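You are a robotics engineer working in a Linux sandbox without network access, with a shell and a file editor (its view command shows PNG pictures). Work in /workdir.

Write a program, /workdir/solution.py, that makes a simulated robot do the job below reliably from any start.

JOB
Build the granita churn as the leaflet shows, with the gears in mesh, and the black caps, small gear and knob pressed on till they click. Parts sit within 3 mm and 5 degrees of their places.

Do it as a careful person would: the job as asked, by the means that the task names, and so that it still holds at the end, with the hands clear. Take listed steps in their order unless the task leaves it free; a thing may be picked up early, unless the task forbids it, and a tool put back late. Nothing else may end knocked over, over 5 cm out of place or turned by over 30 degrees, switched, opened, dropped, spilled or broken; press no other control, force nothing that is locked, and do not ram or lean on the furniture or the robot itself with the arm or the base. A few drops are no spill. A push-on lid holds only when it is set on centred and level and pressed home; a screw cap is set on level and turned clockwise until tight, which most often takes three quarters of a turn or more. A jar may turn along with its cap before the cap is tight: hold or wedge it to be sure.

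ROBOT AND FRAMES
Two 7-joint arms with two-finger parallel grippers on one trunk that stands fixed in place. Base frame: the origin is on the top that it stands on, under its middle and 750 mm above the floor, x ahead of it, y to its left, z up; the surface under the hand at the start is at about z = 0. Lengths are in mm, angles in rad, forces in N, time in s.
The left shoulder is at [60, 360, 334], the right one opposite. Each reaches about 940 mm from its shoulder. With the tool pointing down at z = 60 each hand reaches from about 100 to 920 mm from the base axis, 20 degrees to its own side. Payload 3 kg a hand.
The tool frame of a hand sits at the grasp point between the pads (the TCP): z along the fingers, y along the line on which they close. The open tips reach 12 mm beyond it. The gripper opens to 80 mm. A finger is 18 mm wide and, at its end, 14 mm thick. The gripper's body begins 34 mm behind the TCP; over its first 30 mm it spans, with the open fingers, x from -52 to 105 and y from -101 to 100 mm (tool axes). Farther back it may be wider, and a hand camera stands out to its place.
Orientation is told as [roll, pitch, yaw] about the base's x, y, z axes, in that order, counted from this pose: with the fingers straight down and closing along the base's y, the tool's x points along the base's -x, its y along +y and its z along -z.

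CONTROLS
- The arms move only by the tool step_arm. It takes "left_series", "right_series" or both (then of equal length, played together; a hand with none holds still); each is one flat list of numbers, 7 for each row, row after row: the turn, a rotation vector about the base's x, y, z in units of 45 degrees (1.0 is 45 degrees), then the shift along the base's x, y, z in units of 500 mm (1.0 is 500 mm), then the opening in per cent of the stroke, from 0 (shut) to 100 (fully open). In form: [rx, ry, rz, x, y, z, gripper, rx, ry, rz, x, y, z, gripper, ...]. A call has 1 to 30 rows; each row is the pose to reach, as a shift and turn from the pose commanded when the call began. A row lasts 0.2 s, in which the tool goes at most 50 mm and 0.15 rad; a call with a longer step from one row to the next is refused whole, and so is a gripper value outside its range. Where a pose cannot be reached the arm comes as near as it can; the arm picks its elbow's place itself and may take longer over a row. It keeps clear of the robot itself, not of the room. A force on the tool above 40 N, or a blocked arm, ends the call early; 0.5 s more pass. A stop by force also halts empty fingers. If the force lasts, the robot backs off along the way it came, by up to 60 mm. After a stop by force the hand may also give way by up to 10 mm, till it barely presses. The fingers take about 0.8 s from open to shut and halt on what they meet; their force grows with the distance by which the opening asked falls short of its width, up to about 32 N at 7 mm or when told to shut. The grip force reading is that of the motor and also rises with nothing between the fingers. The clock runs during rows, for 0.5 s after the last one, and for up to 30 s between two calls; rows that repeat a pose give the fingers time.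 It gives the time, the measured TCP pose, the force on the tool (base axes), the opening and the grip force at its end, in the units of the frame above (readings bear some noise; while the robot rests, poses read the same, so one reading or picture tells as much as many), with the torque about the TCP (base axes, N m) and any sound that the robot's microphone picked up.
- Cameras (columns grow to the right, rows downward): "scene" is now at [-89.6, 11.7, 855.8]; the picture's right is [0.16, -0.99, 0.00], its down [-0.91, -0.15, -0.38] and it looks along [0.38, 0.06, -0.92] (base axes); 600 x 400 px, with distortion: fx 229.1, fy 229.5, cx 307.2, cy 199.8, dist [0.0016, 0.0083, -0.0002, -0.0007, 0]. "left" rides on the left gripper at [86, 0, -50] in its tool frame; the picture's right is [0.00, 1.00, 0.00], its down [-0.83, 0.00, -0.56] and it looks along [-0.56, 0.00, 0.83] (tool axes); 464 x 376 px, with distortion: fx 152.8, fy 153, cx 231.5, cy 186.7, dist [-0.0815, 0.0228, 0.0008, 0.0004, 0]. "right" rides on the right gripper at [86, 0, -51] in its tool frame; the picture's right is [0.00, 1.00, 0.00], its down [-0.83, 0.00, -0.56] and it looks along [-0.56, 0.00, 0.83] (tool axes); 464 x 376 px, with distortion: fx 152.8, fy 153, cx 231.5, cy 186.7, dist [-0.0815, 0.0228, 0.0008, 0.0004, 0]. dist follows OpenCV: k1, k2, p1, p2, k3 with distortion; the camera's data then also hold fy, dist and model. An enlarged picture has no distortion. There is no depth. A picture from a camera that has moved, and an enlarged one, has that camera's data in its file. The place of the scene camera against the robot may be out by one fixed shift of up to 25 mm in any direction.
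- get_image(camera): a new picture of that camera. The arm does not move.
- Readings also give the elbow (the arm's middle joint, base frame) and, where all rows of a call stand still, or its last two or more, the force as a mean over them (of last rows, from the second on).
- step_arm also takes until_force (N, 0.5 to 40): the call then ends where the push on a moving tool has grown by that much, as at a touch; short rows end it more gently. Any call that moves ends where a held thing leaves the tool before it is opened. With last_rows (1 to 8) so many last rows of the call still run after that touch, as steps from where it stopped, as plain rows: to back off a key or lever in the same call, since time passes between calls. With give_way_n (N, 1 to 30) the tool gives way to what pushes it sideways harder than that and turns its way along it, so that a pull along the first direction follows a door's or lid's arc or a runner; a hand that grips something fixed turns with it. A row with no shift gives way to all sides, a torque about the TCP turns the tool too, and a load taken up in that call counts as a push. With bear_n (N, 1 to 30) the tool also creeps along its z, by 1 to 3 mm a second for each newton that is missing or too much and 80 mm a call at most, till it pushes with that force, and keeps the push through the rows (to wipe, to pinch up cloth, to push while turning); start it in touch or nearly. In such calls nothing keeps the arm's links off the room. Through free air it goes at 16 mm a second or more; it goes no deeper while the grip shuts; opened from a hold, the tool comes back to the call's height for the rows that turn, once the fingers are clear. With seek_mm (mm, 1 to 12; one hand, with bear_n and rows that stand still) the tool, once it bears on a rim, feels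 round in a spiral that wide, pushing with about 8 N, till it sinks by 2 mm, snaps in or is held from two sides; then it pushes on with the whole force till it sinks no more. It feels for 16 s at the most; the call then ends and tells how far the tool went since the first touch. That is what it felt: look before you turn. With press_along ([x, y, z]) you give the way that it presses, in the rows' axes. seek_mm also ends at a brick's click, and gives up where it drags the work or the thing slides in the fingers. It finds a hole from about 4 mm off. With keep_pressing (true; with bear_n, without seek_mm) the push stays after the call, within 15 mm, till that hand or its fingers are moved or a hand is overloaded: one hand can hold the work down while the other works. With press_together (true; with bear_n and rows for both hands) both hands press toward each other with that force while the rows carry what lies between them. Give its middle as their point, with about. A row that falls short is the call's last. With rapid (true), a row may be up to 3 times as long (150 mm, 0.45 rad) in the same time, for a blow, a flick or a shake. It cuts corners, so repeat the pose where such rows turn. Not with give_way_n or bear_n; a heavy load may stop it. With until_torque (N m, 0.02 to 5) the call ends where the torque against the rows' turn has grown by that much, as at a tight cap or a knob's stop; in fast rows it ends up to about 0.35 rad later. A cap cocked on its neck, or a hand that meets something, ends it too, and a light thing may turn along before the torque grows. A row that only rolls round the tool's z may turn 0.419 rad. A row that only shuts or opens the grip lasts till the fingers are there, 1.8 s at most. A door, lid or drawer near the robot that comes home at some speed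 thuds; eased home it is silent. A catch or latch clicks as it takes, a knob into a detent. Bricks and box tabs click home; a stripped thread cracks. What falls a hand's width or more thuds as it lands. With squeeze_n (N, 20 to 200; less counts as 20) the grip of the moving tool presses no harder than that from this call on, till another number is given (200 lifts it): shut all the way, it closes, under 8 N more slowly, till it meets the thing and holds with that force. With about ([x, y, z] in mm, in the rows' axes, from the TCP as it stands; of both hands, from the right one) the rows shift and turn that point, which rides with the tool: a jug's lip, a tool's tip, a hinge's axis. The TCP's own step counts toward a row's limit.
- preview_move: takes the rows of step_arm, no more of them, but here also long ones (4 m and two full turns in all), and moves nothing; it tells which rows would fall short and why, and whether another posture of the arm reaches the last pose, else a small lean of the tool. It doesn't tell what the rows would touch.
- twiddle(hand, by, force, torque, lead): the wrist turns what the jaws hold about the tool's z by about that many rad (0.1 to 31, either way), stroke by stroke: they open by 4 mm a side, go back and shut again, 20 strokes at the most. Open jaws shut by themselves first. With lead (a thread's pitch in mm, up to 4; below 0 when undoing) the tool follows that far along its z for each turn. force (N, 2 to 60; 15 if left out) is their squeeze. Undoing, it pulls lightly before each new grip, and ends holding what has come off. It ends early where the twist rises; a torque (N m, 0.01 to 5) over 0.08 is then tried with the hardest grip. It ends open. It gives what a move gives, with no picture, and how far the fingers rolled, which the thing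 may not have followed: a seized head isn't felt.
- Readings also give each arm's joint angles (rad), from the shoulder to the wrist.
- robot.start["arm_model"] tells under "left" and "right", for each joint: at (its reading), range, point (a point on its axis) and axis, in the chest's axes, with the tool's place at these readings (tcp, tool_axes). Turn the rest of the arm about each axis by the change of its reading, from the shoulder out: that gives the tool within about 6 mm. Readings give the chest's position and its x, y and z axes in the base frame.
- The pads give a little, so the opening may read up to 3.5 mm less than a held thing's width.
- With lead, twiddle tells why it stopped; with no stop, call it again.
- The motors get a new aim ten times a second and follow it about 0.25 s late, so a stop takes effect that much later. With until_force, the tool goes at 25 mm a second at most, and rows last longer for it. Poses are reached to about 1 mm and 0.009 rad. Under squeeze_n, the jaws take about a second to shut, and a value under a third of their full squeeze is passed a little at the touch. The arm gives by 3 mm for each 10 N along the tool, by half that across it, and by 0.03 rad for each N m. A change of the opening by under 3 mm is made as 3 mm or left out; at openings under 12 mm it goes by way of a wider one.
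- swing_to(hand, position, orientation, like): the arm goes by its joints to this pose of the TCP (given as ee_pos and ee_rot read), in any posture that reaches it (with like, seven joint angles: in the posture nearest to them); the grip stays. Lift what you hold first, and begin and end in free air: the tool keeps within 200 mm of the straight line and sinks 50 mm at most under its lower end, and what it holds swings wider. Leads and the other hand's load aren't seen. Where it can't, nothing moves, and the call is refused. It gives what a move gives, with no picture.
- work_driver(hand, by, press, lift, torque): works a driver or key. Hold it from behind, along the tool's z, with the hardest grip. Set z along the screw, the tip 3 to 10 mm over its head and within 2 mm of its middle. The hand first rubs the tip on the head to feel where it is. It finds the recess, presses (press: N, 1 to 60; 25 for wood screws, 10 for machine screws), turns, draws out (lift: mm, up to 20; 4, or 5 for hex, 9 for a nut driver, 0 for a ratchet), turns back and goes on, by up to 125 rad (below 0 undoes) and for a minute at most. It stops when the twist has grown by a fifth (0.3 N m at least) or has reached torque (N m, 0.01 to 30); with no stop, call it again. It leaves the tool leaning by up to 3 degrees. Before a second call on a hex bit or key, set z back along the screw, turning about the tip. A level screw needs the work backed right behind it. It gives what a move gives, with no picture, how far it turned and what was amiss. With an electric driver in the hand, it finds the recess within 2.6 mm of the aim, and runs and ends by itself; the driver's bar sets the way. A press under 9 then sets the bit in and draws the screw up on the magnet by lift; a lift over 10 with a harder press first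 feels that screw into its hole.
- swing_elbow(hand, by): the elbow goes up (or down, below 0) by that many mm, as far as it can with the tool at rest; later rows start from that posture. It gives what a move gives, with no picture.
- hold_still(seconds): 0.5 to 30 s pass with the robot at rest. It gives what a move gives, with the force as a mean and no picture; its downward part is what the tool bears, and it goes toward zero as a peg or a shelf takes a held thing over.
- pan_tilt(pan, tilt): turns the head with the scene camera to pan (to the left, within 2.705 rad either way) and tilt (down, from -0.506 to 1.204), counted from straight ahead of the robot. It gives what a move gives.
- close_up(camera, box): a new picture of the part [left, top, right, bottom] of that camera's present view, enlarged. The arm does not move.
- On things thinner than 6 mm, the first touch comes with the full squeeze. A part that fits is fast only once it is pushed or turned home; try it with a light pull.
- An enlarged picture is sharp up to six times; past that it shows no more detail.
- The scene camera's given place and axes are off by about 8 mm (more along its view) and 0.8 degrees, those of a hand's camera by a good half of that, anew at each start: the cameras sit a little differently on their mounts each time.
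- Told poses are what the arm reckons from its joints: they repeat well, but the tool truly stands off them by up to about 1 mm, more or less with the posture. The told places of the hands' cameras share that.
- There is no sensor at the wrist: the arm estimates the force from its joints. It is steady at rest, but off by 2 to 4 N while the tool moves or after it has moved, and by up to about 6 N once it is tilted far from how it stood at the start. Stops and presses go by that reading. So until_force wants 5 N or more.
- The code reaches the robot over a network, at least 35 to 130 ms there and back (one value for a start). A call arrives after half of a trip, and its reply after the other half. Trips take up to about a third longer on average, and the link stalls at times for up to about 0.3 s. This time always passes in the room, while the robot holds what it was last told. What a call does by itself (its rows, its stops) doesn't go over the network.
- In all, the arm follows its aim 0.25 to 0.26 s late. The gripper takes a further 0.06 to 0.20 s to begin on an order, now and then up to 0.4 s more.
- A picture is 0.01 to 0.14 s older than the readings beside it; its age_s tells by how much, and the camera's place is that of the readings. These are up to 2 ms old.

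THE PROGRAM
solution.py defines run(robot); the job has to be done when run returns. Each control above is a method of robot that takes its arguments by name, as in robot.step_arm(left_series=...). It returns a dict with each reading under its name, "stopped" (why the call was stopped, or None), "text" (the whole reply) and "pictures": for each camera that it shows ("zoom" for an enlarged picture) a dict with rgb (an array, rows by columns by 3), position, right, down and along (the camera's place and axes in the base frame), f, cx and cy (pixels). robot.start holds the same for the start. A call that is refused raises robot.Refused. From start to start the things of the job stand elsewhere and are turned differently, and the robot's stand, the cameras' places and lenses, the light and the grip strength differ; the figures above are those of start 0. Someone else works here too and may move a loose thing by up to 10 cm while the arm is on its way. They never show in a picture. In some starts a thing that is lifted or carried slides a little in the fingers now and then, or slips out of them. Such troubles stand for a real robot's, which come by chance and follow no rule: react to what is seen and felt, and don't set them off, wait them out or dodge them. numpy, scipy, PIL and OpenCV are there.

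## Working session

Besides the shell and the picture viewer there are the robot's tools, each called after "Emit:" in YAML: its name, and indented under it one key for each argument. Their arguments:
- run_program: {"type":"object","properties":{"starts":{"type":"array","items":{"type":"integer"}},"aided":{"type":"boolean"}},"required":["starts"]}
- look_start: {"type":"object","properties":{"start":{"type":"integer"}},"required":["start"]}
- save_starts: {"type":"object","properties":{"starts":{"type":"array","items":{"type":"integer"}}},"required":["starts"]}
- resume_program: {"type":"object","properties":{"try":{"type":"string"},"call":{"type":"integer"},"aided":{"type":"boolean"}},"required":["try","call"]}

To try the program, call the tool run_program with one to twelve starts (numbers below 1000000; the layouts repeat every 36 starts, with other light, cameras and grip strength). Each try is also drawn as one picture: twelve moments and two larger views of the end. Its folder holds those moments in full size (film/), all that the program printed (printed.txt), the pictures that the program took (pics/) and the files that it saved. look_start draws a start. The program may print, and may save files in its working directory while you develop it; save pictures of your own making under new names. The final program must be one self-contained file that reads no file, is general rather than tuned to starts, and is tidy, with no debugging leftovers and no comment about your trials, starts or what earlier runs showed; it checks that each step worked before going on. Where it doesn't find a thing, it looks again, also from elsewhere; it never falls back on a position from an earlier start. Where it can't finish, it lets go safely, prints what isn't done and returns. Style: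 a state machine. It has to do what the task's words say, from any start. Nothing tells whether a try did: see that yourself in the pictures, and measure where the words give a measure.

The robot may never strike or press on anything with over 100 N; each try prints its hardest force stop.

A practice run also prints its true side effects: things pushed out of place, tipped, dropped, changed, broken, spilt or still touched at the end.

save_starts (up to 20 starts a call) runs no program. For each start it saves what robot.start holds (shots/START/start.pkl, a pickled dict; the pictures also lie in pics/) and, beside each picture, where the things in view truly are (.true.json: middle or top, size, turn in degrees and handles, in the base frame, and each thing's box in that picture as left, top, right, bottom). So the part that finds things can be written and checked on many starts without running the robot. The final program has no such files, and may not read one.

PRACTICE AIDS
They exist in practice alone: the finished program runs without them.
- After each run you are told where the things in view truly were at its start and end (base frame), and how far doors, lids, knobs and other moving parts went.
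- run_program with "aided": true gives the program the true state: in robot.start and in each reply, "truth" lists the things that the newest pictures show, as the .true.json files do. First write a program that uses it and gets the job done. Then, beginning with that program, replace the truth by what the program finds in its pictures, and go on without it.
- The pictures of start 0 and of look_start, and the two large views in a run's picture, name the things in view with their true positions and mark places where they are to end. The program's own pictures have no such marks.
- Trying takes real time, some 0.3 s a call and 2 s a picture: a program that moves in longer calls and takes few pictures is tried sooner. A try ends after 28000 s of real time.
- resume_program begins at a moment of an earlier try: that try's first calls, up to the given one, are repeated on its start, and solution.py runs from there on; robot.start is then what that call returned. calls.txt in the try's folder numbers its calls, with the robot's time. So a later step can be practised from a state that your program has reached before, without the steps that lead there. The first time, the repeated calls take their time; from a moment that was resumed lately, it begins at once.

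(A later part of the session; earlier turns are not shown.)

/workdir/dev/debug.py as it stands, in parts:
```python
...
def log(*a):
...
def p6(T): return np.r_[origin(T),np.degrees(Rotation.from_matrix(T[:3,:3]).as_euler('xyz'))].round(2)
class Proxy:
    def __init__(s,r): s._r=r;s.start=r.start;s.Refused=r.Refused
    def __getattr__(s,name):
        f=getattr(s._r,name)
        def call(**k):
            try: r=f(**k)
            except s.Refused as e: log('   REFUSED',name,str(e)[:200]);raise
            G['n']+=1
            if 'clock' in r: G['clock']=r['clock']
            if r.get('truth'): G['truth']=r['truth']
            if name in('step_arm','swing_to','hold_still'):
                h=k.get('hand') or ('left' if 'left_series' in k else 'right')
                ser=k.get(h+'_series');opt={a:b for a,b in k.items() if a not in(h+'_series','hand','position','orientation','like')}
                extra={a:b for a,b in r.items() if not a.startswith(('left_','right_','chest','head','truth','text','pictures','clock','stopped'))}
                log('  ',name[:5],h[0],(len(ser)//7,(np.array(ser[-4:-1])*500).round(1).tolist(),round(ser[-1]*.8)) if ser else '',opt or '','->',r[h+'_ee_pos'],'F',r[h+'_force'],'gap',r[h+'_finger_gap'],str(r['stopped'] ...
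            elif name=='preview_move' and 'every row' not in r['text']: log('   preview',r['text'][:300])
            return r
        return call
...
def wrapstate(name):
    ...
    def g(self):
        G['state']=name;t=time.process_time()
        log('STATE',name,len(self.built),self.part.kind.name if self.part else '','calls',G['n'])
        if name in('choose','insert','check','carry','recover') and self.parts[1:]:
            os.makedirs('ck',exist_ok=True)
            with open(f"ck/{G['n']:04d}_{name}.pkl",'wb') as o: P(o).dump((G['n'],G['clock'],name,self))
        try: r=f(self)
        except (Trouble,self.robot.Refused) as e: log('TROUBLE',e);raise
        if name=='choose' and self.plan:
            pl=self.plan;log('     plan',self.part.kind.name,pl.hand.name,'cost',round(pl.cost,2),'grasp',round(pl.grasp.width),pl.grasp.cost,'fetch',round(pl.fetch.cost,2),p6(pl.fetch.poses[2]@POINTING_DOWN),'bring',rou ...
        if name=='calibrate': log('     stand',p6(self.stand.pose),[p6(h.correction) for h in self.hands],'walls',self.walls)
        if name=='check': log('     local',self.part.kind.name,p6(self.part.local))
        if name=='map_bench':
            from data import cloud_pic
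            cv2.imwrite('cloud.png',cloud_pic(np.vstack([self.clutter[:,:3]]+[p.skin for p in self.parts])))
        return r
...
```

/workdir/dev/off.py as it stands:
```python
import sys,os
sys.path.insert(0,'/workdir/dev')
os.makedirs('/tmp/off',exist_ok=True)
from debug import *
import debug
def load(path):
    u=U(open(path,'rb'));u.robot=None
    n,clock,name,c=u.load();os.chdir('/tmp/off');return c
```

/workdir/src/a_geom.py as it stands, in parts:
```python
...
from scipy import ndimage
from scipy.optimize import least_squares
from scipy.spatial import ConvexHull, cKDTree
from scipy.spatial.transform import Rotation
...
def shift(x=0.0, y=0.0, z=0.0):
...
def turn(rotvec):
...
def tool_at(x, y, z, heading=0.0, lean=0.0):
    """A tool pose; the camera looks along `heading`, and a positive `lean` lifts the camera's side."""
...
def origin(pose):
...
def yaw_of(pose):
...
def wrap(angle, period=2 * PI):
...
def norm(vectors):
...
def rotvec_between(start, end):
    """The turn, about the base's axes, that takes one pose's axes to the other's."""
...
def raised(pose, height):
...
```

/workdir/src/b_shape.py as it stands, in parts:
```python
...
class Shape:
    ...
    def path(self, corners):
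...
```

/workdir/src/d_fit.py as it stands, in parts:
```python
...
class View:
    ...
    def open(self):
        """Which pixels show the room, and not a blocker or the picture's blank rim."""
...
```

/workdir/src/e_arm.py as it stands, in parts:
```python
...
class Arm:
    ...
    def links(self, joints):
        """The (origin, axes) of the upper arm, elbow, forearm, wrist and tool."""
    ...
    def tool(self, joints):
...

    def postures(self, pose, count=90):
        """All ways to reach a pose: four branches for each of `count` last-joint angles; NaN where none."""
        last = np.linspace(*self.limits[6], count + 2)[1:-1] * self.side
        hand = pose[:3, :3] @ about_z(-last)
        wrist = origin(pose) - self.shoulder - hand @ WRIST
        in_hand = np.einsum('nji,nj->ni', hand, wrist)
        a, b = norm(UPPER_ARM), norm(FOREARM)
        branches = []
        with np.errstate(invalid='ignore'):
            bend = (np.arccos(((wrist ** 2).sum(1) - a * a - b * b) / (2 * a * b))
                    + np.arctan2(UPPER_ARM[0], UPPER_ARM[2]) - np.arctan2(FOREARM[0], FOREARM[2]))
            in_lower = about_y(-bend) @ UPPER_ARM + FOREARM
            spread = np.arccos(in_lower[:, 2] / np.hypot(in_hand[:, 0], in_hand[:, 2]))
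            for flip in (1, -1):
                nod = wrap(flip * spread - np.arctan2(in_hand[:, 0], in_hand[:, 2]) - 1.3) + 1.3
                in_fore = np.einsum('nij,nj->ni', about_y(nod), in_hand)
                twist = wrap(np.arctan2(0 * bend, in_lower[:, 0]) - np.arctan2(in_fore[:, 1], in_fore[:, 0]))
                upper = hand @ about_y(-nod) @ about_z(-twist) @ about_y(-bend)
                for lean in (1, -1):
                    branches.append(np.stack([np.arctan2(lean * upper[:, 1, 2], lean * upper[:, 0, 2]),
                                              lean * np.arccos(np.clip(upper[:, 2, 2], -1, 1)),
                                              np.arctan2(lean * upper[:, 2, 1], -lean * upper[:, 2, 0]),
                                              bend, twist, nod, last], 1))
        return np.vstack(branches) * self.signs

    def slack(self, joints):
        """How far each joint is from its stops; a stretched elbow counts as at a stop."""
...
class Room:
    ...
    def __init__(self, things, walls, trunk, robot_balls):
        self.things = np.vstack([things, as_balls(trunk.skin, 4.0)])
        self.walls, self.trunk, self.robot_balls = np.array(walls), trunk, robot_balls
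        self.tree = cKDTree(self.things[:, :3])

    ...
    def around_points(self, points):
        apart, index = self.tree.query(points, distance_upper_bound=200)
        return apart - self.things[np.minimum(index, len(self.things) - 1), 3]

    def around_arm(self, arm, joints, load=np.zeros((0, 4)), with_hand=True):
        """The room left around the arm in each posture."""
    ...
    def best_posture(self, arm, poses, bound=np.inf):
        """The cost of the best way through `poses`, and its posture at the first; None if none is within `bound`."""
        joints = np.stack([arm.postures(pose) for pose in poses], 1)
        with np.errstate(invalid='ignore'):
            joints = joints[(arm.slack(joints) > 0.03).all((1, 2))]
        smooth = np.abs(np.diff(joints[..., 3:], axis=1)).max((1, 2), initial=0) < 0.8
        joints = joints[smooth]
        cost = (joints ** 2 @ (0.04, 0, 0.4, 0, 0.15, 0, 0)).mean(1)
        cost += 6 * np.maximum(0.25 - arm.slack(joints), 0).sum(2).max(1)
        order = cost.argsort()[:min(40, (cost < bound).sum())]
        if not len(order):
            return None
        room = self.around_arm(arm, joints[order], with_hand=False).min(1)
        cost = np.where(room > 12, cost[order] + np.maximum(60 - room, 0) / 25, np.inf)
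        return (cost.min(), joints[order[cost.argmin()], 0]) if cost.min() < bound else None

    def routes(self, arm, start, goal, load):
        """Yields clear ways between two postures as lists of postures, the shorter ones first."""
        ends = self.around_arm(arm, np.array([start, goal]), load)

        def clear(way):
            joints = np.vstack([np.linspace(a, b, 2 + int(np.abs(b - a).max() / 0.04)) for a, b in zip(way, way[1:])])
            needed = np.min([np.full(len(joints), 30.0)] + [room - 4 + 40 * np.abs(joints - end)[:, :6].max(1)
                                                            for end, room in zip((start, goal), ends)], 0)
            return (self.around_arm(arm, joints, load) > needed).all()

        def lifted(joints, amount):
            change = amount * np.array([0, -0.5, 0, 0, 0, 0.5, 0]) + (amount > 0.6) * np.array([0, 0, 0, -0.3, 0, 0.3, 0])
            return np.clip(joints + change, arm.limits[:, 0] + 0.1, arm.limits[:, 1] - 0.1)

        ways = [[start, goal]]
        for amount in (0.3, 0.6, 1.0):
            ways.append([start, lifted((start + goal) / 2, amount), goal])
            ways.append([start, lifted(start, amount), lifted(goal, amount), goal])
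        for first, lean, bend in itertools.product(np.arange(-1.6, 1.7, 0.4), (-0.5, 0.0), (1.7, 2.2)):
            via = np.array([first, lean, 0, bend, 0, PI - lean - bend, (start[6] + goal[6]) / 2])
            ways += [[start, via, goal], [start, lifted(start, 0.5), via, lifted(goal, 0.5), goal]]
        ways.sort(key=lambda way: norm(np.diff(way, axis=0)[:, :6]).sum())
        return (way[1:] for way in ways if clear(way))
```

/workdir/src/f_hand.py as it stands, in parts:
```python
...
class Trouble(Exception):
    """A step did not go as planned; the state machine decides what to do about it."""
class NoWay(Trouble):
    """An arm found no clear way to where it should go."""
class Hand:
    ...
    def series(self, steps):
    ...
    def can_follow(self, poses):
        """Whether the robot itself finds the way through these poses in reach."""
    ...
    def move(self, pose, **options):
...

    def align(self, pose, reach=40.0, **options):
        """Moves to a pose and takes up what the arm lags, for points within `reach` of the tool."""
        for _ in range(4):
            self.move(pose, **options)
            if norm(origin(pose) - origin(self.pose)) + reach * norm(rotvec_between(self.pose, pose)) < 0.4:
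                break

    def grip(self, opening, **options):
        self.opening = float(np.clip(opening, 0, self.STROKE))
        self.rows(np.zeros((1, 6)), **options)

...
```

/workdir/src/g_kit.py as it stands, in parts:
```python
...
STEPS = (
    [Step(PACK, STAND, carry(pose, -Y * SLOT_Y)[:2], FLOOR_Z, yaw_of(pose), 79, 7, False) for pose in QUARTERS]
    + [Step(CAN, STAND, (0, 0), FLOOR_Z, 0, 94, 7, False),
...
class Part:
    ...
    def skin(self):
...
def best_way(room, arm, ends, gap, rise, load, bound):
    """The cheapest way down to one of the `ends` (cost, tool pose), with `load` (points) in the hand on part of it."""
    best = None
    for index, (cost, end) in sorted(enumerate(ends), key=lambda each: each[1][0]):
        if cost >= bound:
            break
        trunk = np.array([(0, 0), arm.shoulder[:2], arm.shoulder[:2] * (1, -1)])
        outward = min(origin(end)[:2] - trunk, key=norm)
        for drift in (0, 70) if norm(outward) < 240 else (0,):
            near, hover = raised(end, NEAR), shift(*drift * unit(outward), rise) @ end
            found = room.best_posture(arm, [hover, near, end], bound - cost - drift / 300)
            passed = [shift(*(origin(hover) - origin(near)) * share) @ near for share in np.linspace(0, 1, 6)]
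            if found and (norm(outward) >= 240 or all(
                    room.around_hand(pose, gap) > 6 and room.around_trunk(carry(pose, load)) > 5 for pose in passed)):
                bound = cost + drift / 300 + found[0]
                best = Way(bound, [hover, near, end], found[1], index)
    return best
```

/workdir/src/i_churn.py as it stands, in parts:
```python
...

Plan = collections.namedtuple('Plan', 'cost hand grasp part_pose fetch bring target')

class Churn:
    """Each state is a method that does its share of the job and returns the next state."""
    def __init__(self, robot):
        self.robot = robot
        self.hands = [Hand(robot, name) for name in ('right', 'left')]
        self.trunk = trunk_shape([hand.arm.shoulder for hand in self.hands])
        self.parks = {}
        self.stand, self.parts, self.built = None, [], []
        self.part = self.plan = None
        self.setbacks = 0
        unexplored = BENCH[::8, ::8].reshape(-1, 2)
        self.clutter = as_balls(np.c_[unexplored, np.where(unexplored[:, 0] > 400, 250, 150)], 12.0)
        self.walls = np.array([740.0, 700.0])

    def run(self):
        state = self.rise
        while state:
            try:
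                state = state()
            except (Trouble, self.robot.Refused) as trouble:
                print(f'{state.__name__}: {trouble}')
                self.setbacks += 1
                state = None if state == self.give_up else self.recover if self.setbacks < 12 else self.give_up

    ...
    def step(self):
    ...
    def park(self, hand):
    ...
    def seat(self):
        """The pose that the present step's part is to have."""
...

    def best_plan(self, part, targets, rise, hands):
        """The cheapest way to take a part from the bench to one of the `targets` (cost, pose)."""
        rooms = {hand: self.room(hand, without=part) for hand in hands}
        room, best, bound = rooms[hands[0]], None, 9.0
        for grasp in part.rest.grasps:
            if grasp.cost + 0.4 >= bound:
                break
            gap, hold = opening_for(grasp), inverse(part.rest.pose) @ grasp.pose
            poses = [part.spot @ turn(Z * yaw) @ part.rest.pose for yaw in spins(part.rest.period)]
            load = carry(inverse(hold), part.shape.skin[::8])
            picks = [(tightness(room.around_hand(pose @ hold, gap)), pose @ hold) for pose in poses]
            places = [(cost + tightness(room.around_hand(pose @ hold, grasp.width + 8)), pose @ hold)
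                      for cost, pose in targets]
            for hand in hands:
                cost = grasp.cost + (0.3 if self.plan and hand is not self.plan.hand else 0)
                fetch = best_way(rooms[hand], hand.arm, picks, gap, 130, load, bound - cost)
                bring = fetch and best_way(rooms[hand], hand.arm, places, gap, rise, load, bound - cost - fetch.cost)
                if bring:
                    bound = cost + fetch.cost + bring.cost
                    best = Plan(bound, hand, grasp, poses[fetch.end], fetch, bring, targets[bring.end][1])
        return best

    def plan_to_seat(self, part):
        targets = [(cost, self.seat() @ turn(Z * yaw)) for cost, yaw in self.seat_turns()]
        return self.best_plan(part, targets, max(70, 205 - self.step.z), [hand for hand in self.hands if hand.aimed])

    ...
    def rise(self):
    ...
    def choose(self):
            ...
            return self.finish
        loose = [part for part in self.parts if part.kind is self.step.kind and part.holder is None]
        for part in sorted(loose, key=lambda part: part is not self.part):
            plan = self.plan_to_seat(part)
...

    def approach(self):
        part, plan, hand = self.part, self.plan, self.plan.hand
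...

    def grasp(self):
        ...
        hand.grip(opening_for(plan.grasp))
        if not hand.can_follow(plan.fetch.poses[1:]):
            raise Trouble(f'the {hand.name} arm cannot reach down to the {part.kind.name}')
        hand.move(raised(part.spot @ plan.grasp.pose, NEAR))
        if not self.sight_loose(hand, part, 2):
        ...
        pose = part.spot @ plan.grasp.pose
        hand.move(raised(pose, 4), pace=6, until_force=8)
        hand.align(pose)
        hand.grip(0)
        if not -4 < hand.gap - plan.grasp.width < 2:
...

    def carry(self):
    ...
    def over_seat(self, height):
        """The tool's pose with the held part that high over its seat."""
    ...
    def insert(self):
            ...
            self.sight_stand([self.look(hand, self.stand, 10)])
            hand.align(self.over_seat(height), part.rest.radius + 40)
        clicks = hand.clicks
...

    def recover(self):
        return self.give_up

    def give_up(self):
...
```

```bash
cd /workdir && python - <<'E'
p='src/g_kit.py';s=open(p).read()
s=s.replace("carry(pose, -Y * SLOT_Y)[:2], FLOOR_Z, yaw_of(pose), 79, 7, False)","carry(pose, -Y * SLOT_Y)[:2], 12, yaw_of(pose), 73, 7, False)")
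open(p,'w').write(s)
p='src/f_hand.py';s=open(p).read()
a=s.index("    def align(");b=s.index("    def grip(")
s=s[:a]+'''    def align(self, pose, points):
        """Moves to a pose and takes up what the arm lags, till `points` (tool frame) are over their places."""
        for _ in range(4):
            self.move(pose)
            if norm((carry(pose, points) - carry(self.pose, points))[:, :2]).max() < 0.6:
                break

'''+s[b:]
open(p,'w').write(s)
p='src/i_churn.py';s=open(p).read()
s=s.replace("        self.setbacks = 0\n        unexplored","        self.setbacks, self.barred = 0, []\n        unexplored")
s=s.replace("""                fetch = best_way(rooms[hand], hand.arm, picks, gap, 130, load, bound - cost)
                bring = fetch and best_way(rooms[hand], hand.arm, places, gap, rise, load, bound - cost - fetch.cost)
""","""                fetch = best_way(rooms[hand], hand.arm, self.allowed(hand, picks), gap, 130, load, bound - cost)
                bring = fetch and best_way(rooms[hand], hand.arm, self.allowed(hand, places), gap, rise, load,
                                           bound - cost - fetch.cost)
""")
s=s.replace("""    def best_plan(self, part, targets, rise, hands):
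""",'''    def allowed(self, hand, ends):
        """The (cost, tool pose) pairs, with no end of cost for those at which this hand has failed."""
        barred = [pose for name, pose in self.barred if name == hand.name]
        return [(np.inf if any(norm(origin(end) - origin(pose)) < 8 and norm(rotvec_between(end, pose)) < 0.18
                               for pose in barred) else cost, end) for cost, end in ends]

    def confirm(self, hand, way):
        """Asks the robot whether it would follow a way down from its start."""
        if not hand.can_follow(way.poses[1:]):
            self.barred.append((hand.name, way.poses[-1]))
            raise NoWay(f'the {hand.name} arm cannot reach down as planned')

    def best_plan(self, part, targets, rise, hands, bound):
''')
s=s.replace("room, best, bound = rooms[hands[0]], None, 9.0","room, best = rooms[hands[0]], None")
s=s.replace("def plan_to_seat(self, part):","def plan_to_seat(self, part, bound=9.0):")
s=s.replace("max(70, 205 - self.step.z), [hand for hand in self.hands if hand.aimed])","max(70, 205 - self.step.z), [hand for hand in self.hands if hand.aimed], bound)")
s=s.replace("Plan(bound, hand, grasp,","Plan(bound, part, hand, grasp,").replace("'cost hand grasp part_pose","'cost part hand grasp part_pose")
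a=s.index("        for part in sorted(loose");b=s.index("    def approach")
s=s[:a]+'''        best = None
        for part in loose:
            best = self.plan_to_seat(part, best.cost if best else 9.0) or best
        if not best:
            raise Trouble(f'there is no way to take the {self.step.kind.name}')
        self.part, self.plan, best.part.local = best.part, best, best.part_pose
        self.spin = wrap(yaw_of(best.target) - yaw_of(self.seat()))
        return self.approach

'''+s[b:]
s=s.replace("""        if not hand.can_follow(plan.fetch.poses[1:]):
            raise Trouble(f'the {hand.name} arm cannot reach down to the {part.kind.name}')
""","        self.confirm(hand, plan.fetch)\n")
s=s.replace("""        hand.move(raised(pose, 4), pace=6, until_force=8)
        hand.align(pose)
""","""        hand.move(raised(pose, 5), pace=6, until_force=8)
        hand.move(pose, pace=3)
""")
s=s.replace("hand.align(self.over_seat(height), part.rest.radius + 40)","hand.align(self.over_seat(height), carry(part.local, part.shape.skin[::10]))")
s=s.replace("""    def recover(self):
        return self.give_up
""","""    def recover(self):
        return self.choose if isinstance(self.trouble, NoWay) and self.part.holder is None else self.give_up
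""")
s=s.replace("                self.setbacks += 1\n","                self.setbacks, self.trouble = self.setbacks + 1, trouble\n")
open(p,'w').write(s)
p='dev/debug.py';s=open(p).read()
s=s.replace("'text','pictures','clock','stopped'))}","'text','pictures','clock','stopped','left joints allow','right joints allow'))}")
s=s.replace("str(r['stopped'] or '')[:150]","short(r['stopped'])")
s=s.replace("class Proxy:","""def short(t):
    t=str(t or '');i=t.find('; the commanded pose');return (t[:i] if i>0 else t)[:260].replace('the force on the tool changed by as much as was asked','TOUCH')
def true_near(part):
    m=(part.skin.min(0)+part.skin.max(0))/2
    t=[x for x in G['truth'] if 'middle' in x]
    if t:
        x=min(t,key=lambda x:norm(np.array(x['middle'])-m));return f"mine {m.round(1)} true {x}"
    return ''
class Proxy:""")
s=s.replace("if name=='check': log('     local',self.part.kind.name,p6(self.part.local))","if name=='check': log('     local',self.part.kind.name,p6(self.part.local),true_near(self.part)[:230])")
open(p,'w').write(s)
E
python -c "
import json;d=json.load(open('/workdir/shots/0/pics/'+[f for f in __import__('os').listdir('/workdir/shots/0/pics') if f.endswith('.true.json')][0]));print(str(d)[:700])"
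```

```text
{'time_s': 0.0, 'things': [{'name': 'churn stand', 'centre': [391.0, 16.0, 82.0], 'size': [192.0, 149.0, 163.0], 'yaw': -91.0, 'tilt': 0, 'foot_top_z': [0.0, 163.0], 'box': [301, 148, 351, 195]}, {'name': 'chiller pack', 'centre': [246.0, 17.0, 47.0], 'size': [66.0, 20.0, 94.0], 'yaw': -96.0, 'tilt': 0, 'foot_top_z': [0.0, 94.0], 'box': [310, 195, 328, 212]}, {'name': 'chiller pack', 'centre': [402.0, 329.0, 47.0], 'size': [66.0, 20.0, 94.0], 'yaw': 159.0, 'tilt': 0, 'foot_top_z': [0.0, 94.0], 'box': [241, 144, 259, 169]}, {'name': 'chiller pack', 'centre': [260.0, 122.0, 47.0], 'size': [66.0, 20.0, 94.0], 'yaw': -88.0, 'tilt': 0, 'foot_top_z': [0.0, 94.0], 'box': [283, 188, 302, 204]}, {'na
```

Emit:
run_program:
  starts: [0]
  aided: true

```text
start 0: the program ran to its end; ended at 254 s after 216 calls; force stops 0; side effects: gc pack0 is still touched; picture: runs/011_start0/film.png
truly, at the start (base frame, mm): churn stand middle [391.0, 16.0, 82.0], turned -91.0 degrees; chiller pack middle [246.0, 17.0, 47.0], turned -96.0 degrees; chiller pack middle [402.0, 329.0, 47.0], turned 159.0 degrees; chiller pack middle [260.0, 122.0, 47.0], turned -88.0 degrees; chiller pack middle [153.0, 188.0, 47.0], turned 117.0 degrees; freezing can middle [433.0, 212.0, 53.0], turned 134.0 degrees; churn paddle middle [455.0, -192.0, 75.0], turned -15.0 degrees; can lid middle [204.0, 337.0, 14.0], turned 14.0 degrees; gear bridge middle [147.0, 20.0, 13.0], turned -114.0 degrees; large gear middle [233.0, -217.0, 13.0], turned -87.0 degrees; locking cap middle [221.0, -106.0, 9.0], turned -68.0 degrees; locking cap middle [55.0, -239.0, 9.0], turned -131.0 degrees; small gear middle [351.0, -253.0, 11.0], turned 113.0 degrees; crank knob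 middle [276.0, -315.0, 9.0], turned -19.0 degrees; leaflet middle [621.0, 86.0, 133.0], turned -89.0 degrees; granita pot middle [280.0, -565.0, 28.0], turned -90.0 degrees
truly, at the end (base frame, mm): churn stand middle [391.0, 16.0, 82.0], turned -91.0 degrees; chiller pack middle [245.0, 15.0, 177.0], turned -99.0 degrees; chiller pack middle [391.0, -39.0, 59.0], turned -1.0 degrees; chiller pack middle [336.0, 16.0, 59.0], turned -91.0 degrees; chiller pack middle [448.0, 16.0, 59.0], turned 89.0 degrees; freezing can middle [433.0, 212.0, 53.0], turned 134.0 degrees; churn paddle middle [455.0, -192.0, 75.0], turned -15.0 degrees; can lid middle [204.0, 337.0, 14.0], turned 14.0 degrees; gear bridge middle [147.0, 20.0, 13.0], turned -114.0 degrees; large gear middle [233.0, -217.0, 13.0], turned -87.0 degrees; locking cap middle [221.0, -106.0, 9.0], turned -68.0 degrees; locking cap middle [55.0, -239.0, 9.0], turned -131.0 degrees; small gear middle [351.0, -253.0, 11.0], turned 113.0 degrees; crank knob middle [276.0, -315.0, 9.0], turned -19.0 degrees; leaflet middle [621.0, 86.0, 133.0], turned -89.0 degrees; oak stave middle [260.0, 464.0, 47.0], turned -90.0 degrees
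carry: the right arm found no clear way
Not done: chiller pack, can, paddle, lid, bridge, cap, cap, small gear, large gear, knob
real 168 cpu 41
```

```bash
cd /workdir && sed -i "s/if 'middle' in x/if 'centre' in x/; s/np.array(x\['middle'\])/np.array(x['centre'])/; s/true {x}\"/true {x['centre']} yaw {x['yaw']} tilt {x['tilt']} z {x['foot_top_z']}\"/" dev/debug.py && grep -E "plan|local|TROUBLE|fit check|preview" runs/011_start0/log.txt | cut -c1-260; tail -22 runs/011_start0/log.txt | cut -c1-220; ls runs/011_start0/ck
```

```text
  82.5      plan chiller pack right cost 1.74 grasp 20 0.0 fetch 0.13 [258.83 121.06  93.2    0.     0.    91.15] bring 1.61 [335.78  17.01 105.22   0.     0.    88.98] cpu 1.0
 148.4      fit check [-0.77 -0.1  -0.1   0.    0.   -0.02] 0.77
 148.4      local chiller pack [  0.77 -56.1   11.9    0.     0.   179.98] 
 148.4      plan chiller pack right cost 2.92 grasp 66 1.2 fetch 0.31 [ 402.21  325.57   95.78    0.     22.92 -110.55] bring 1.41 [391.03 -38.79 107.8   -0.    22.92  88.94] cpu 1.4
 194.5      fit check [-0.37  0.73 -0.15  0.    0.   -0.56] 0.76
 194.5      local chiller pack [55.47 -0.37 11.85  0.    0.   89.44] 
 194.5      plan chiller pack right cost 1.59 grasp 20 0.0 fetch 0.63 [152.83 187.27  93.2    0.     0.   116.49] bring 0.96 [448.4   14.95 105.22   0.     0.    88.96] cpu 0.4
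 235.6      fit check [ 0.41  0.85 -0.79  0.    0.   -0.37] 0.84
 235.6      local chiller pack [ -0.41  55.35  11.21   0.     0.   179.63] 
 235.6      plan chiller pack right cost 3.77 grasp 66 1.2 fetch 0.92 [243.6   16.15  95.78   0.    22.92 170.55] bring 1.65 [393.12  70.76 107.8    0.    22.92 -90.99] cpu 0.5
 253.8 TROUBLE the right arm found no clear way
 235.6 STATE approach 3 chiller pack calls 197
 238.3    swing r   -> [391.5, -23.3, 327.7] F [0.2, -0.8, 0.4] gap 79.7  
 240.0    swing r   -> [354.9, -81.5, 412.5] F [1.8, -2.0, -0.3] gap 79.7  
 241.7    swing r   -> [341.6, -47.8, 233.9] F [1.9, -1.7, 0.3] gap 79.7  
 243.3    swing r   -> [243.7, 16.0, 226.1] F [1.5, -0.8, 0.3] gap 79.7  
 244.1    step_ r (1, [0.0, 0.0, 0.0], 80)  -> [244.0, 15.9, 225.9] F [1.4, -0.6, 0.5] gap 79.7  
 244.1      settle [ 0.85 -0.4   2.65] at [245.77  16.66  83.2 ] 0.83
 244.1 STATE grasp 3 chiller pack calls 203
 245.0    step_ r (1, [0.0, 0.0, 0.0], 80)  -> [244.0, 15.8, 225.9] F [1.3, -0.6, 0.5] gap 79.7  
 246.6    step_ r (4, [0.1, 1.1, -95.1], 80)  -> [244.1, 17.2, 130.5] F [-0.2, -0.4, 2.1] gap 79.7  
 246.6      settle [-0.41 -0.07 -0.05] at [245.79  16.24  83.15] 0.76
 248.5    step_ r (5, [0.0, -0.8, -29.7], 80) {'until_force': 8} -> [244.0, 16.8, 100.2] F [1.9, -0.3, 0.3] gap 79.7  
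 249.5    step_ r (2, [0.1, -0.4, -4.4], 80)  -> [244.0, 16.1, 96.6] F [0.7, -0.2, 0.1] gap 79.7  
 251.1    step_ r (1, [0.0, 0.0, 0.0], 0)  -> [244.0, 16.1, 96.6] F [-0.3, 1.1, 0.3] gap 65.6  
 251.1      fit fit_load [ 0.16  0.    0.4  -0.42  0.05  0.27] 0.89
 251.1 STATE carry 3 chiller pack calls 211
 252.2    step_ r (2, [-0.4, 0.1, 34.2], 0)  -> [243.7, 16.2, 130.4] F [-1.3, 0.0, -0.6] gap 65.6  
 253.8    step_ r (5, [-0.1, -0.0, 95.4], 0)  -> [243.3, 15.8, 226.9] F [0.1, -1.3, -1.7] gap 65.6  
 253.8      fit fit_load [ 0.31  0.07  0.49 -0.3  -0.19  0.22] 0.9
 253.8 TROUBLE the right arm found no clear way
 253.8 STATE recover 3 chiller pack calls 214
 253.8 STATE give_up 3 chiller pack calls 214
0078_choose.pkl
0089_carry.pkl
0095_insert.pkl
0111_check.pkl
0119_choose.pkl
0130_carry.pkl
0135_insert.pkl
0152_check.pkl
0160_choose.pkl
0171_carry.pkl
0176_insert.pkl
0190_check.pkl
0197_choose.pkl
0211_carry.pkl
0214_recover.pkl
```

```bash
cd /workdir && python - <<'E'
p='src/e_arm.py';s=open(p).read()
a=s.index("    def routes(")
s=s[:a]+'''    def waypoints(self, arm, start, goal, load):
        """Clear postures scattered around the straight way between two, with the hand hardly more tilted."""
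        dice, count = np.random.default_rng(0), 1500
        shares = np.clip(dice.uniform(-0.3, 1.3, (count, 1)), 0, 1)
        scatter = dice.normal(size=(count, 7)) * dice.uniform(0.08, 0.6, (count, 1))
        scatter[:, 5] = 0.3 * scatter[:, 5] - scatter[:, 1] - scatter[:, 3]
        joints = np.vstack([start, goal, start + shares * (goal - start) + scatter * (1, 0.8, 0.6, 0.8, 0.4, 1, 1)])
        tilts = np.arccos(-arm.links(joints)[-1][1][:, 2, 2].clip(-1, 1))
        joints = joints[2:][(tilts[2:] < tilts[:2].max() + 0.45) & (arm.slack(joints[2:]) > 0.08).all(1)]
        return joints[self.around_arm(arm, joints, load) > 35][:130]

    def routes(self, arm, start, goal, load):
        """Yields clear ways between two postures as lists of postures, the shorter ones first."""
        ends = self.around_arm(arm, np.array([start, goal]), load)

        @functools.cache
        def clear(a, b):
            joints = np.linspace(nodes[a], nodes[b], 2 + int(np.abs(nodes[b] - nodes[a]).max() / 0.04))
            needed = np.min([np.full(len(joints), 25.0)] + [room - 4 + 25 * np.abs(joints - end)[:, :6].max(1)
                                                            for end, room in zip((start, goal), ends)], 0)
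            return (self.around_arm(arm, joints, load) > needed).all()

        nodes = np.array([start, goal])
        if clear(0, 1):
            yield [goal]
        nodes = np.vstack([nodes, self.waypoints(arm, start, goal, load)])
        lengths = norm((nodes[:, None] - nodes) * (1, 1, 0.7, 0.8, 0.5, 0.5, 0.3)) + 0.3
        lengths[0, 1] = np.inf
        for _ in range(900):
            before, way = dijkstra(lengths, indices=0, return_predecessors=True)[1], [1]
            while way[0] > 0:
                way.insert(0, before[way[0]])
            if way[0] < 0:
                return
            legs = list(zip(way, way[1:]))
            blocked = next((leg for leg in legs[:1] + legs[:0:-1] if not clear(*sorted(leg))), None)
            if blocked is None:
                yield list(nodes[way[1:]])
            lengths[blocked or legs[0]] = np.inf
'''
open(p,'w').write(s)
p='src/a_geom.py';s=open(p).read()
s=s.replace("from scipy.optimize import least_squares\n","from scipy.sparse.csgraph import dijkstra\n")
open(p,'w').write(s)
E
grep -n least_squares src/*.py
cat > /tmp/t.py <<'E'
import sys;sys.path.insert(0,'/workdir/dev')
from off import *
c=load('/workdir/runs/011_start0/ck/0214_recover.pkl')
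h=c.plan.hand;room=c.room(h);s,g=h.joints,c.plan.bring.posture
print(s,g,room.around_arm(h.arm,np.array([s,g]),h.load))
t=time.time();print(len(room.waypoints(h.arm,s,g,h.load)),time.time()-t)
for w in itertools.islice(room.routes(h.arm,s,g,h.load),3): print(time.time()-t,[origin(h.arm.tool(j)).round() for j in w])
print(time.time()-t)
E
python /tmp/t.py
```

```text
[-0.8   0.5   2.05  2.6  -1.03  1.04 -1.02] [ 2.56  0.49 -1.78  2.29  1.03  0.91  1.76] [61.99 34.19]
130 0.9316346645355225
51.82910680770874
```

```bash
cd /workdir && python - <<'E'
p='src/e_arm.py';s=open(p).read()
s=s.replace('''    def postures(self, pose, count=90):
        """All ways to reach a pose: four branches for each of `count` last-joint angles; NaN where none."""''','''    def postures(self, pose, count=200):
        """The ways to reach a pose with the elbow more or less up, out of `count` angles of the last joint."""''')
s=s.replace('''        return np.vstack(branches) * self.signs
''','''            joints = np.vstack(branches) * self.signs
            return joints[(self.slack(joints) > 0.03).all(1) & (np.abs(joints[:, 2]) < 1.4)]
''')
a=s.index("        joints = np.stack([arm.postures(pose) for pose in poses], 1)");b=s.index("        cost += 6 *")
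s=s[:a]+'''        chain = []
        for pose in reversed(poses):
            options = arm.postures(pose)
            if not len(options):
                return None
            chain.insert(0, options[norm(chain[0][:, None] - options).argmin(1)] if chain else options)
        joints = np.stack(chain, 1)
        joints = joints[np.abs(np.diff(joints, axis=1)).max((1, 2), initial=0) < 0.9]
        cost = (joints ** 2 @ (0.04, 0, 0.5, 0, 0.15, 0, 0)).max(1)
'''+s[b:]
s=s.replace("        self.tree = cKDTree(self.things[:, :3])","        self.tree = cKDTree(self.things[:, :3], balanced_tree=False)")
s=s.replace("self.tree.query(points, distance_upper_bound=200)","self.tree.query(points, eps=0.08, distance_upper_bound=130)")
open(p,'w').write(s)
E
cat > /tmp/t.py <<'E'
import sys;sys.path.insert(0,'/workdir/dev')
from off import *
c=load('/workdir/runs/011_start0/ck/0214_recover.pkl')
h=c.plan.hand;room=c.room(h);s,g=h.joints,c.plan.bring.posture
t=time.time();print(len(room.waypoints(h.arm,s,g,h.load)),time.time()-t)
c=load('/workdir/runs/011_start0/ck/0197_choose.pkl');h=c.plan.hand
t=time.time();c.choose();pl=c.plan;print(pl.hand.name,pl.cost,pl.grasp.width,pl.fetch.cost,pl.bring.cost,pl.fetch.posture,pl.bring.posture,time.time()-t)
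room=c.room(h)
for w in itertools.islice(room.routes(h.arm,pl.fetch.posture,pl.bring.posture,h.load),3): print(time.time()-t,[origin(h.arm.tool(j)).round() for j in w])
print(h.arm.limits)
E
python /tmp/t.py
```

```text
130 0.8191788196563721
left 2.781247437527015 66 0.27926031678308033 1.501987120743935 [ 1.18 -0.35 -0.07  2.78 -0.33  0.62 -1.94] [ 0.75 -0.21  0.02  2.37 -0.16  1.12 -0.74] 0.7009551525115967
0.7204370498657227 [array([393., -72., 300.])]
0.9941399097442627 [array([348., -76., 260.]), array([393., -72., 300.])]
1.004591464996338 [array([352., -35., 304.]), array([393., -72., 300.])]
[[-2.86  2.86]
 [-1.73  1.73]
 [-2.86  2.86]
 [ 0.1   3.04]
 [-2.86  2.86]
 [-0.58  3.12]
 [-3.65  2.08]]
```

```bash
cd /workdir && echo /workdir/runs/011_start0/ck/0197_choose.pkl > dev/resume.txt; sed -n '195,199p' runs/011_start0/calls.txt
```

```text
195 235.6 s swing_to
196 235.6 s close_up
197 235.7 s close_up
198 238.3 s swing_to
199 240.0 s swing_to
```

Emit:
resume_program:
  try: "runs/011_start0"
  call: 197
  aided: true

```text
start 0: the program ran to its end; ended at 462 s after 274 calls; force stops 0; side effects: none; picture: runs/012_start0/film.png
truly, at the start (base frame, mm): churn stand middle [391.0, 16.0, 82.0], turned -91.0 degrees; chiller pack middle [246.0, 17.0, 47.0], turned -96.0 degrees; chiller pack middle [402.0, 329.0, 47.0], turned 159.0 degrees; chiller pack middle [260.0, 122.0, 47.0], turned -88.0 degrees; chiller pack middle [153.0, 188.0, 47.0], turned 117.0 degrees; freezing can middle [433.0, 212.0, 53.0], turned 134.0 degrees; churn paddle middle [455.0, -192.0, 75.0], turned -15.0 degrees; can lid middle [204.0, 337.0, 14.0], turned 14.0 degrees; gear bridge middle [147.0, 20.0, 13.0], turned -114.0 degrees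; large gear middle [233.0, -217.0, 13.0], turned -87.0 degrees; locking cap middle [221.0, -106.0, 9.0], turned -68.0 degrees; locking cap middle [55.0, -239.0, 9.0], turned -131.0 degrees; small gear middle [351.0, -253.0, 11.0], turned 113.0 degrees; crank knob middle [276.0, -315.0, 9.0], turned -19.0 degrees; leaflet middle [621.0, 86.0, 133.0], turned -89.0 degrees; granita pot middle [280.0, -565.0, 28.0], turned -90.0 degrees
truly, at the end (base frame, mm): churn stand middle [391.0, 16.0, 82.0], turned -91.0 degrees; chiller pack middle [392.0, 73.0, 59.0], turned -1.0 degrees; chiller pack middle [391.0, -40.0, 59.0], turned -1.0 degrees; chiller pack middle [336.0, 16.0, 59.0], turned -91.0 degrees; chiller pack middle [448.0, 16.0, 59.0], turned 89.0 degrees; freezing can middle [391.0, 16.0, 65.0], turned 178.0 degrees; churn paddle middle [390.0, 16.0, 91.0], turned 179.0 degrees; can lid middle [204.0, 337.0, 14.0], turned 14.0 degrees; gear bridge middle [147.0, 20.0, 13.0], turned -114.0 degrees; large gear middle [233.0, -217.0, 13.0], turned -87.0 degrees; locking cap middle [221.0, -106.0, 9.0], turned -68.0 degrees; locking cap middle [55.0, -239.0, 9.0], turned -131.0 degrees; small gear middle [351.0, -253.0, 11.0], turned 113.0 degrees; crank knob middle [276.0, -315.0, 9.0], turned -19.0 degrees; oak stave middle [260.0, 464.0, 47.0], turned -90.0 degrees; oak stave middle [300.0, 464.0, 47.0], turned -90.0 degrees
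resumed 235.6 234.7
approach: the right arm found no clear way
approach: the right arm found no clear way
approach: the right arm found no clear way
approach: the right arm found no clear way
approach: the right arm found no clear way
approach: the right arm found no clear way
approach: the right arm found no clear way
approach: the right arm found no clear way
approach: the right arm found no clear way
approach: the right arm found no clear way
approach: the right arm found no clear way
approach: the right arm found no clear way
Not done: lid, bridge, cap, cap, small gear, large gear, knob
real 158 cpu 40
```

```bash
cd /workdir && grep -E "plan|local|TROUBLE|fit |preview|TOUCH|REFUSED" runs/012_start0/log.txt | cut -c1-260 | head -60;  ls runs/012_start0/ck
```

```text
 235.6      plan chiller pack left cost 2.78 grasp 66 0.7 fetch 0.28 [244.43  16.01  94.75   0.    11.46 170.55] bring 1.5 [393.13  71.61 106.77   0.    11.46 -90.99] cpu 0.7
 251.7      fit fit_load [-0.03 -0.07  0.04  0.07 -0.02  0.12] 0.97
 254.4      fit fit_load [ 0.11 -0.07  0.06 -0.02 -0.1   0.21] 1.0
 256.9      fit fit_load [-0.22 -0.22  0.02  0.04  0.25 -0.26] 0.91
 256.9      fit sight_stand [ 0.22 -1.59  0.    0.    0.   -0.15] 0.99
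 259.3      fit fit_load [-0.74  0.02  0.94  0.21 -0.03  0.16] 0.95
 259.3      fit sight_stand [-0.02  0.36  0.    0.    0.   -0.04] 0.97
 268.4    step_ l (9, [-0.0, -0.0, -10.4], 0) {'until_force': 7} -> [392.1, 72.1, 106.7] F [-2.6, -1.1, 1.0] gap 65.6 stopped in row 8 (left hand): TOUCH 
 276.8      fit sight_stand [ 0.16  0.1   0.    0.    0.   -0.1 ] 0.95
 276.8      fit check [ 0.02 -0.38  0.1   0.    0.   -0.01] 0.77
 276.8      local chiller pack [-56.58  -0.02  12.1    0.     0.   -90.01] mine [392.3  72.5  59.2] true [392.0, 73.0, 59.0] yaw -1.0 tilt 0 z [12.0, 106.0]
 276.8      plan can left cost 2.13 grasp 2 0.0 fetch 0.04 [432.4  251.13 107.4    0.     0.     0.  ] bring 2.1 [362.78  45.45 113.42   0.     0.    43.72] cpu 1.5
 287.8      fit fit_load [-0.    0.55 -0.1   0.13 -0.02 -0.  ] 0.97
 290.4      fit fit_load [-0.02  0.5  -0.1  -0.52  0.02 -0.  ] 0.99
 295.4      fit fit_load [-0.02  0.51 -0.17 -0.08 -0.1  -0.  ] 0.97
 295.4      fit sight_stand [-0.03  0.69  0.    0.    0.    0.04] 0.94
 297.8      fit fit_load [ 0.03  0.56 -0.14 -0.08 -0.    0.  ] 0.98
 297.8      fit sight_stand [ 0.14 -0.31  0.    0.    0.    0.03] 0.95
 308.3    step_ l (21, [-0.0, -0.0, -80.2], 0) {'until_force': 7} -> [362.8, 45.4, 119.9] F [-0.8, -2.1, -1.2] gap 3.8 stopped in row 21 (left hand): TOUCH 
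 309.7    step_ l (10, [-0.0, -0.0, -12.0], 0) {'until_force': 7} -> [362.9, 45.2, 119.9] F [-0.5, -2.5, -1.7] gap 3.8 stopped in row 4 (left hand): TOUCH 
 323.5      fit sight_stand [-0.35  0.17  0.    0.    0.   -0.01] 0.95
 323.5      fit check [-0.62  0.45  0.22  0.    0.    0.  ] 0.53
 323.5      local can [  0.12  -0.76   6.22   0.     0.   135.  ] mine [390.8  16.   58.7] true [391.0, 16.0, 65.0] yaw 178.0 tilt 0 z [12.0, 117.0]
 323.5      plan paddle left cost 0.4 grasp 10 0.0 fetch 0.07 [ 455.07 -193.1   121.7     0.      0.    119.76] bring 0.33 [390.84  16.   137.72   0.     0.   -46.22] cpu 0.2
 334.1      fit fit_load [ 0.43 -0.09 -0.46 -0.05 -0.06  0.08] 0.89
 336.7      fit fit_load [ 0.43 -0.11 -0.51 -0.05 -0.03  0.08] 0.86
 343.6      fit fit_load [ 0.34 -0.08 -0.47  0.04  0.03  0.25] 0.89
 343.6      fit sight_stand [ 0.3  -0.19  0.    0.    0.    0.  ] 0.99
 345.8      fit fit_load [ 0.29 -0.09 -1.05 -0.05  0.04  0.17] 0.89
 345.8      fit sight_stand [-0.22  0.02  0.    0.    0.   -0.07] 0.94
 358.2    step_ l (10, [-0.0, -0.0, -11.5], 0) {'until_force': 7} -> [390.8, 15.6, 137.4] F [-1.4, 0.2, 0.3] gap 9.5 stopped in row 8 (left hand): TOUCH 
 366.4      fit sight_stand [0.08 0.2  0.   0.   0.   0.08] 0.95
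 366.4      fit check [-0.28 -1.16  0.98  0.    0.    0.09] 0.91
 366.4      local paddle [-0.16 -1.91 16.98  0.    0.    0.09] mine [389.7  16.1  91.5] true [390.0, 16.0, 91.0] yaw 179.0 tilt 0 z [16.0, 165.0]
 366.4      plan lid right cost 3.91 grasp 28 1.2 fetch 1.13 [205.39 335.74  31.28   0.   -22.92 135.  ] bring 1.28 [ 391.1    16.9   135.3    -0.    -22.92 -151.2 ] cpu 1.9
 374.5    REFUSED swing_to it found no way there; nothing moved
 374.5    REFUSED swing_to it found no way there; nothing moved
 376.4    REFUSED swing_to it found no way there; nothing moved
 376.4    REFUSED swing_to it found no way there; nothing moved
 377.9    REFUSED swing_to it found no way there; nothing moved
 377.9 TROUBLE the right arm found no clear way
 377.9      plan lid right cost 3.61 grasp 28 1.2 fetch 1.13 [205.39 335.74  31.28   0.   -22.92 135.  ] bring 1.28 [ 391.1    16.9   135.3    -0.    -22.92 -151.2 ] cpu 1.7
 377.9    REFUSED swing_to it found no way there; nothing moved
 380.9    REFUSED swing_to it found no way there; nothing moved
 380.9    REFUSED swing_to it found no way there; nothing moved
 382.1    REFUSED swing_to it found no way there; nothing moved
 383.1    REFUSED swing_to it found no way there; nothing moved
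 383.1    REFUSED swing_to it found no way there; nothing moved
 384.3    REFUSED swing_to it found no way there; nothing moved
 385.3    REFUSED swing_to it found no way there; nothing moved
 385.3 TROUBLE the right arm found no clear way
 385.3      plan lid right cost 3.61 grasp 28 1.2 fetch 1.13 [205.39 335.74  31.28   0.   -22.92 135.  ] bring 1.28 [ 391.1    16.9   135.3    -0.    -22.92 -151.2 ] cpu 1.6
 385.3    REFUSED swing_to it found no way there; nothing moved
 388.2    REFUSED swing_to it found no way there; nothing moved
 388.2    REFUSED swing_to it found no way there; nothing moved
 389.4    REFUSED swing_to it found no way there; nothing moved
 390.3    REFUSED swing_to it found no way there; nothing moved
 390.3    REFUSED swing_to it found no way there; nothing moved
 391.5    REFUSED swing_to it found no way there; nothing moved
 391.5 TROUBLE the right arm found no clear way
0197_choose.pkl
0211_carry.pkl
0215_insert.pkl
0227_check.pkl
0234_choose.pkl
0245_carry.pkl
0250_insert.pkl
0265_check.pkl
0272_choose.pkl
0283_carry.pkl
0288_insert.pkl
0303_check.pkl
0310_choose.pkl
0315_choose.pkl
0315_recover.pkl
0320_choose.pkl
0320_recover.pkl
0324_choose.pkl
0324_recover.pkl
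0329_choose.pkl
0329_recover.pkl
0333_choose.pkl
0333_recover.pkl
0339_choose.pkl
0339_recover.pkl
0345_choose.pkl
0345_recover.pkl
0351_choose.pkl
0351_recover.pkl
0357_choose.pkl
0357_recover.pkl
0363_choose.pkl
0363_recover.pkl
0368_choose.pkl
0368_recover.pkl
```

```bash
cd /workdir && sed -n '195,202p;270,280p' runs/012_start0/calls.txt; cp solution.py dev/stub.py; cat > solution.py <<'E'
import sys;sys.path.insert(0,'/workdir/dev')
from lib import *
import pickle,time
def run(robot):
    c=Churn(robot);c.rise();out=[];rng=np.random.default_rng(1);t0=time.time()
    for hand in c.hands: c.park(hand)
    for hand in c.hands:
        c.go(hand,c.room(hand).best_posture(hand.arm,[tool_at(420,0,400)])[1])
        for i in range(260):
            centre=[(0,0),(60,360),(60,-360)][i%3]
            ang=rng.uniform(-1.5,1.5);z=rng.choice([13,13,30,100,160,230]);head=rng.uniform(-PI,PI);lean=rng.choice([0,0,0,.4,-.4,.75])
            d=np.array([np.cos(ang),np.sin(ang)])
            poses=[tool_at(*(centre+d*r),z,head,lean) for r in np.linspace(290,40,26)]
            far=tool_at(*(centre+d*330),300,head,lean)
            mid=shift(*((origin(far)+origin(hand.pose))/2))@turn(rotvec_between(hand.pose,far)/2)@shift(*-origin(hand.pose))@hand.pose
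            poses=[mid,far]+poses
            steps=[np.r_[origin(p)-origin(hand.pose),rotvec_between(hand.pose,p)] for p in poses]
            try: text=robot.preview_move(**hand.series(steps))['text']
            except robot.Refused as e: text='REF '+str(e)
            out.append((hand.name,i%3,poses,text))
            if time.time()-t0>450: break
        t0=time.time()
    pickle.dump(out,open('prev.pkl','wb'));print(len(out))
E
```

```text
195 234.5 s swing_to
196 234.6 s close_up
197 234.7 s close_up
198 237.7 s swing_to
199 239.9 s swing_to
200 242.1 s swing_to
201 244.2 s swing_to
202 244.9 s step_arm
270 323.5 s swing_to
271 323.6 s close_up
272 323.6 s close_up
273 326.2 s swing_to
274 327.0 s step_arm
275 327.1 s close_up
276 328.6 s step_arm
277 328.7 s preview_move
278 330.1 s step_arm
279 330.1 s close_up
280 331.9 s step_arm
```

Emit:
run_program:
  starts: [0]

```text
start 0: the program ran to its end; ended at 52 s after 531 calls; force stops 0; side effects: none; picture: runs/013_start0/film.png
truly, at the start (base frame, mm): churn stand middle [391.0, 16.0, 82.0], turned -91.0 degrees; chiller pack middle [246.0, 17.0, 47.0], turned -96.0 degrees; chiller pack middle [402.0, 329.0, 47.0], turned 159.0 degrees; chiller pack middle [260.0, 122.0, 47.0], turned -88.0 degrees; chiller pack middle [153.0, 188.0, 47.0], turned 117.0 degrees; freezing can middle [433.0, 212.0, 53.0], turned 134.0 degrees; churn paddle middle [455.0, -192.0, 75.0], turned -15.0 degrees; can lid middle [204.0, 337.0, 14.0], turned 14.0 degrees; gear bridge middle [147.0, 20.0, 13.0], turned -114.0 degrees; large gear middle [233.0, -217.0, 13.0], turned -87.0 degrees; locking cap middle [221.0, -106.0, 9.0], turned -68.0 degrees; locking cap middle [55.0, -239.0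, 9.0], turned -131.0 degrees; small gear middle [351.0, -253.0, 11.0], turned 113.0 degrees; crank knob middle [276.0, -315.0, 9.0], turned -19.0 degrees; leaflet middle [621.0, 86.0, 133.0], turned -89.0 degrees; granita pot middle [280.0, -565.0, 28.0], turned -90.0 degrees
truly, at the end (base frame, mm): churn stand middle [391.0, 16.0, 82.0], turned -91.0 degrees; chiller pack middle [246.0, 17.0, 47.0], turned -96.0 degrees; chiller pack middle [402.0, 329.0, 47.0], turned 159.0 degrees; chiller pack middle [260.0, 122.0, 47.0], turned -88.0 degrees; chiller pack middle [153.0, 188.0, 47.0], turned 117.0 degrees; freezing can middle [433.0, 212.0, 53.0], turned 134.0 degrees; churn paddle middle [455.0, -192.0, 75.0], turned -15.0 degrees; can lid middle [204.0, 337.0, 14.0], turned 14.0 degrees; gear bridge middle [147.0, 20.0, 13.0], turned -114.0 degrees; large gear middle [233.0, -217.0, 13.0], turned -87.0 degrees; locking cap middle [221.0, -106.0, 9.0], turned -68.0 degrees; locking cap middle [55.0, -239.0, 9.0], turned -131.0 degrees; small gear middle [351.0, -253.0, 11.0], turned 113.0 degrees; crank knob middle [276.0, -315.0, 9.0], turned -19.0 degrees; leaflet middle [621.0, 86.0, 133.0], turned -89.0 degrees; granita pot middle [280.0, -565.0, 28.0], turned -90.0 degrees
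520
```

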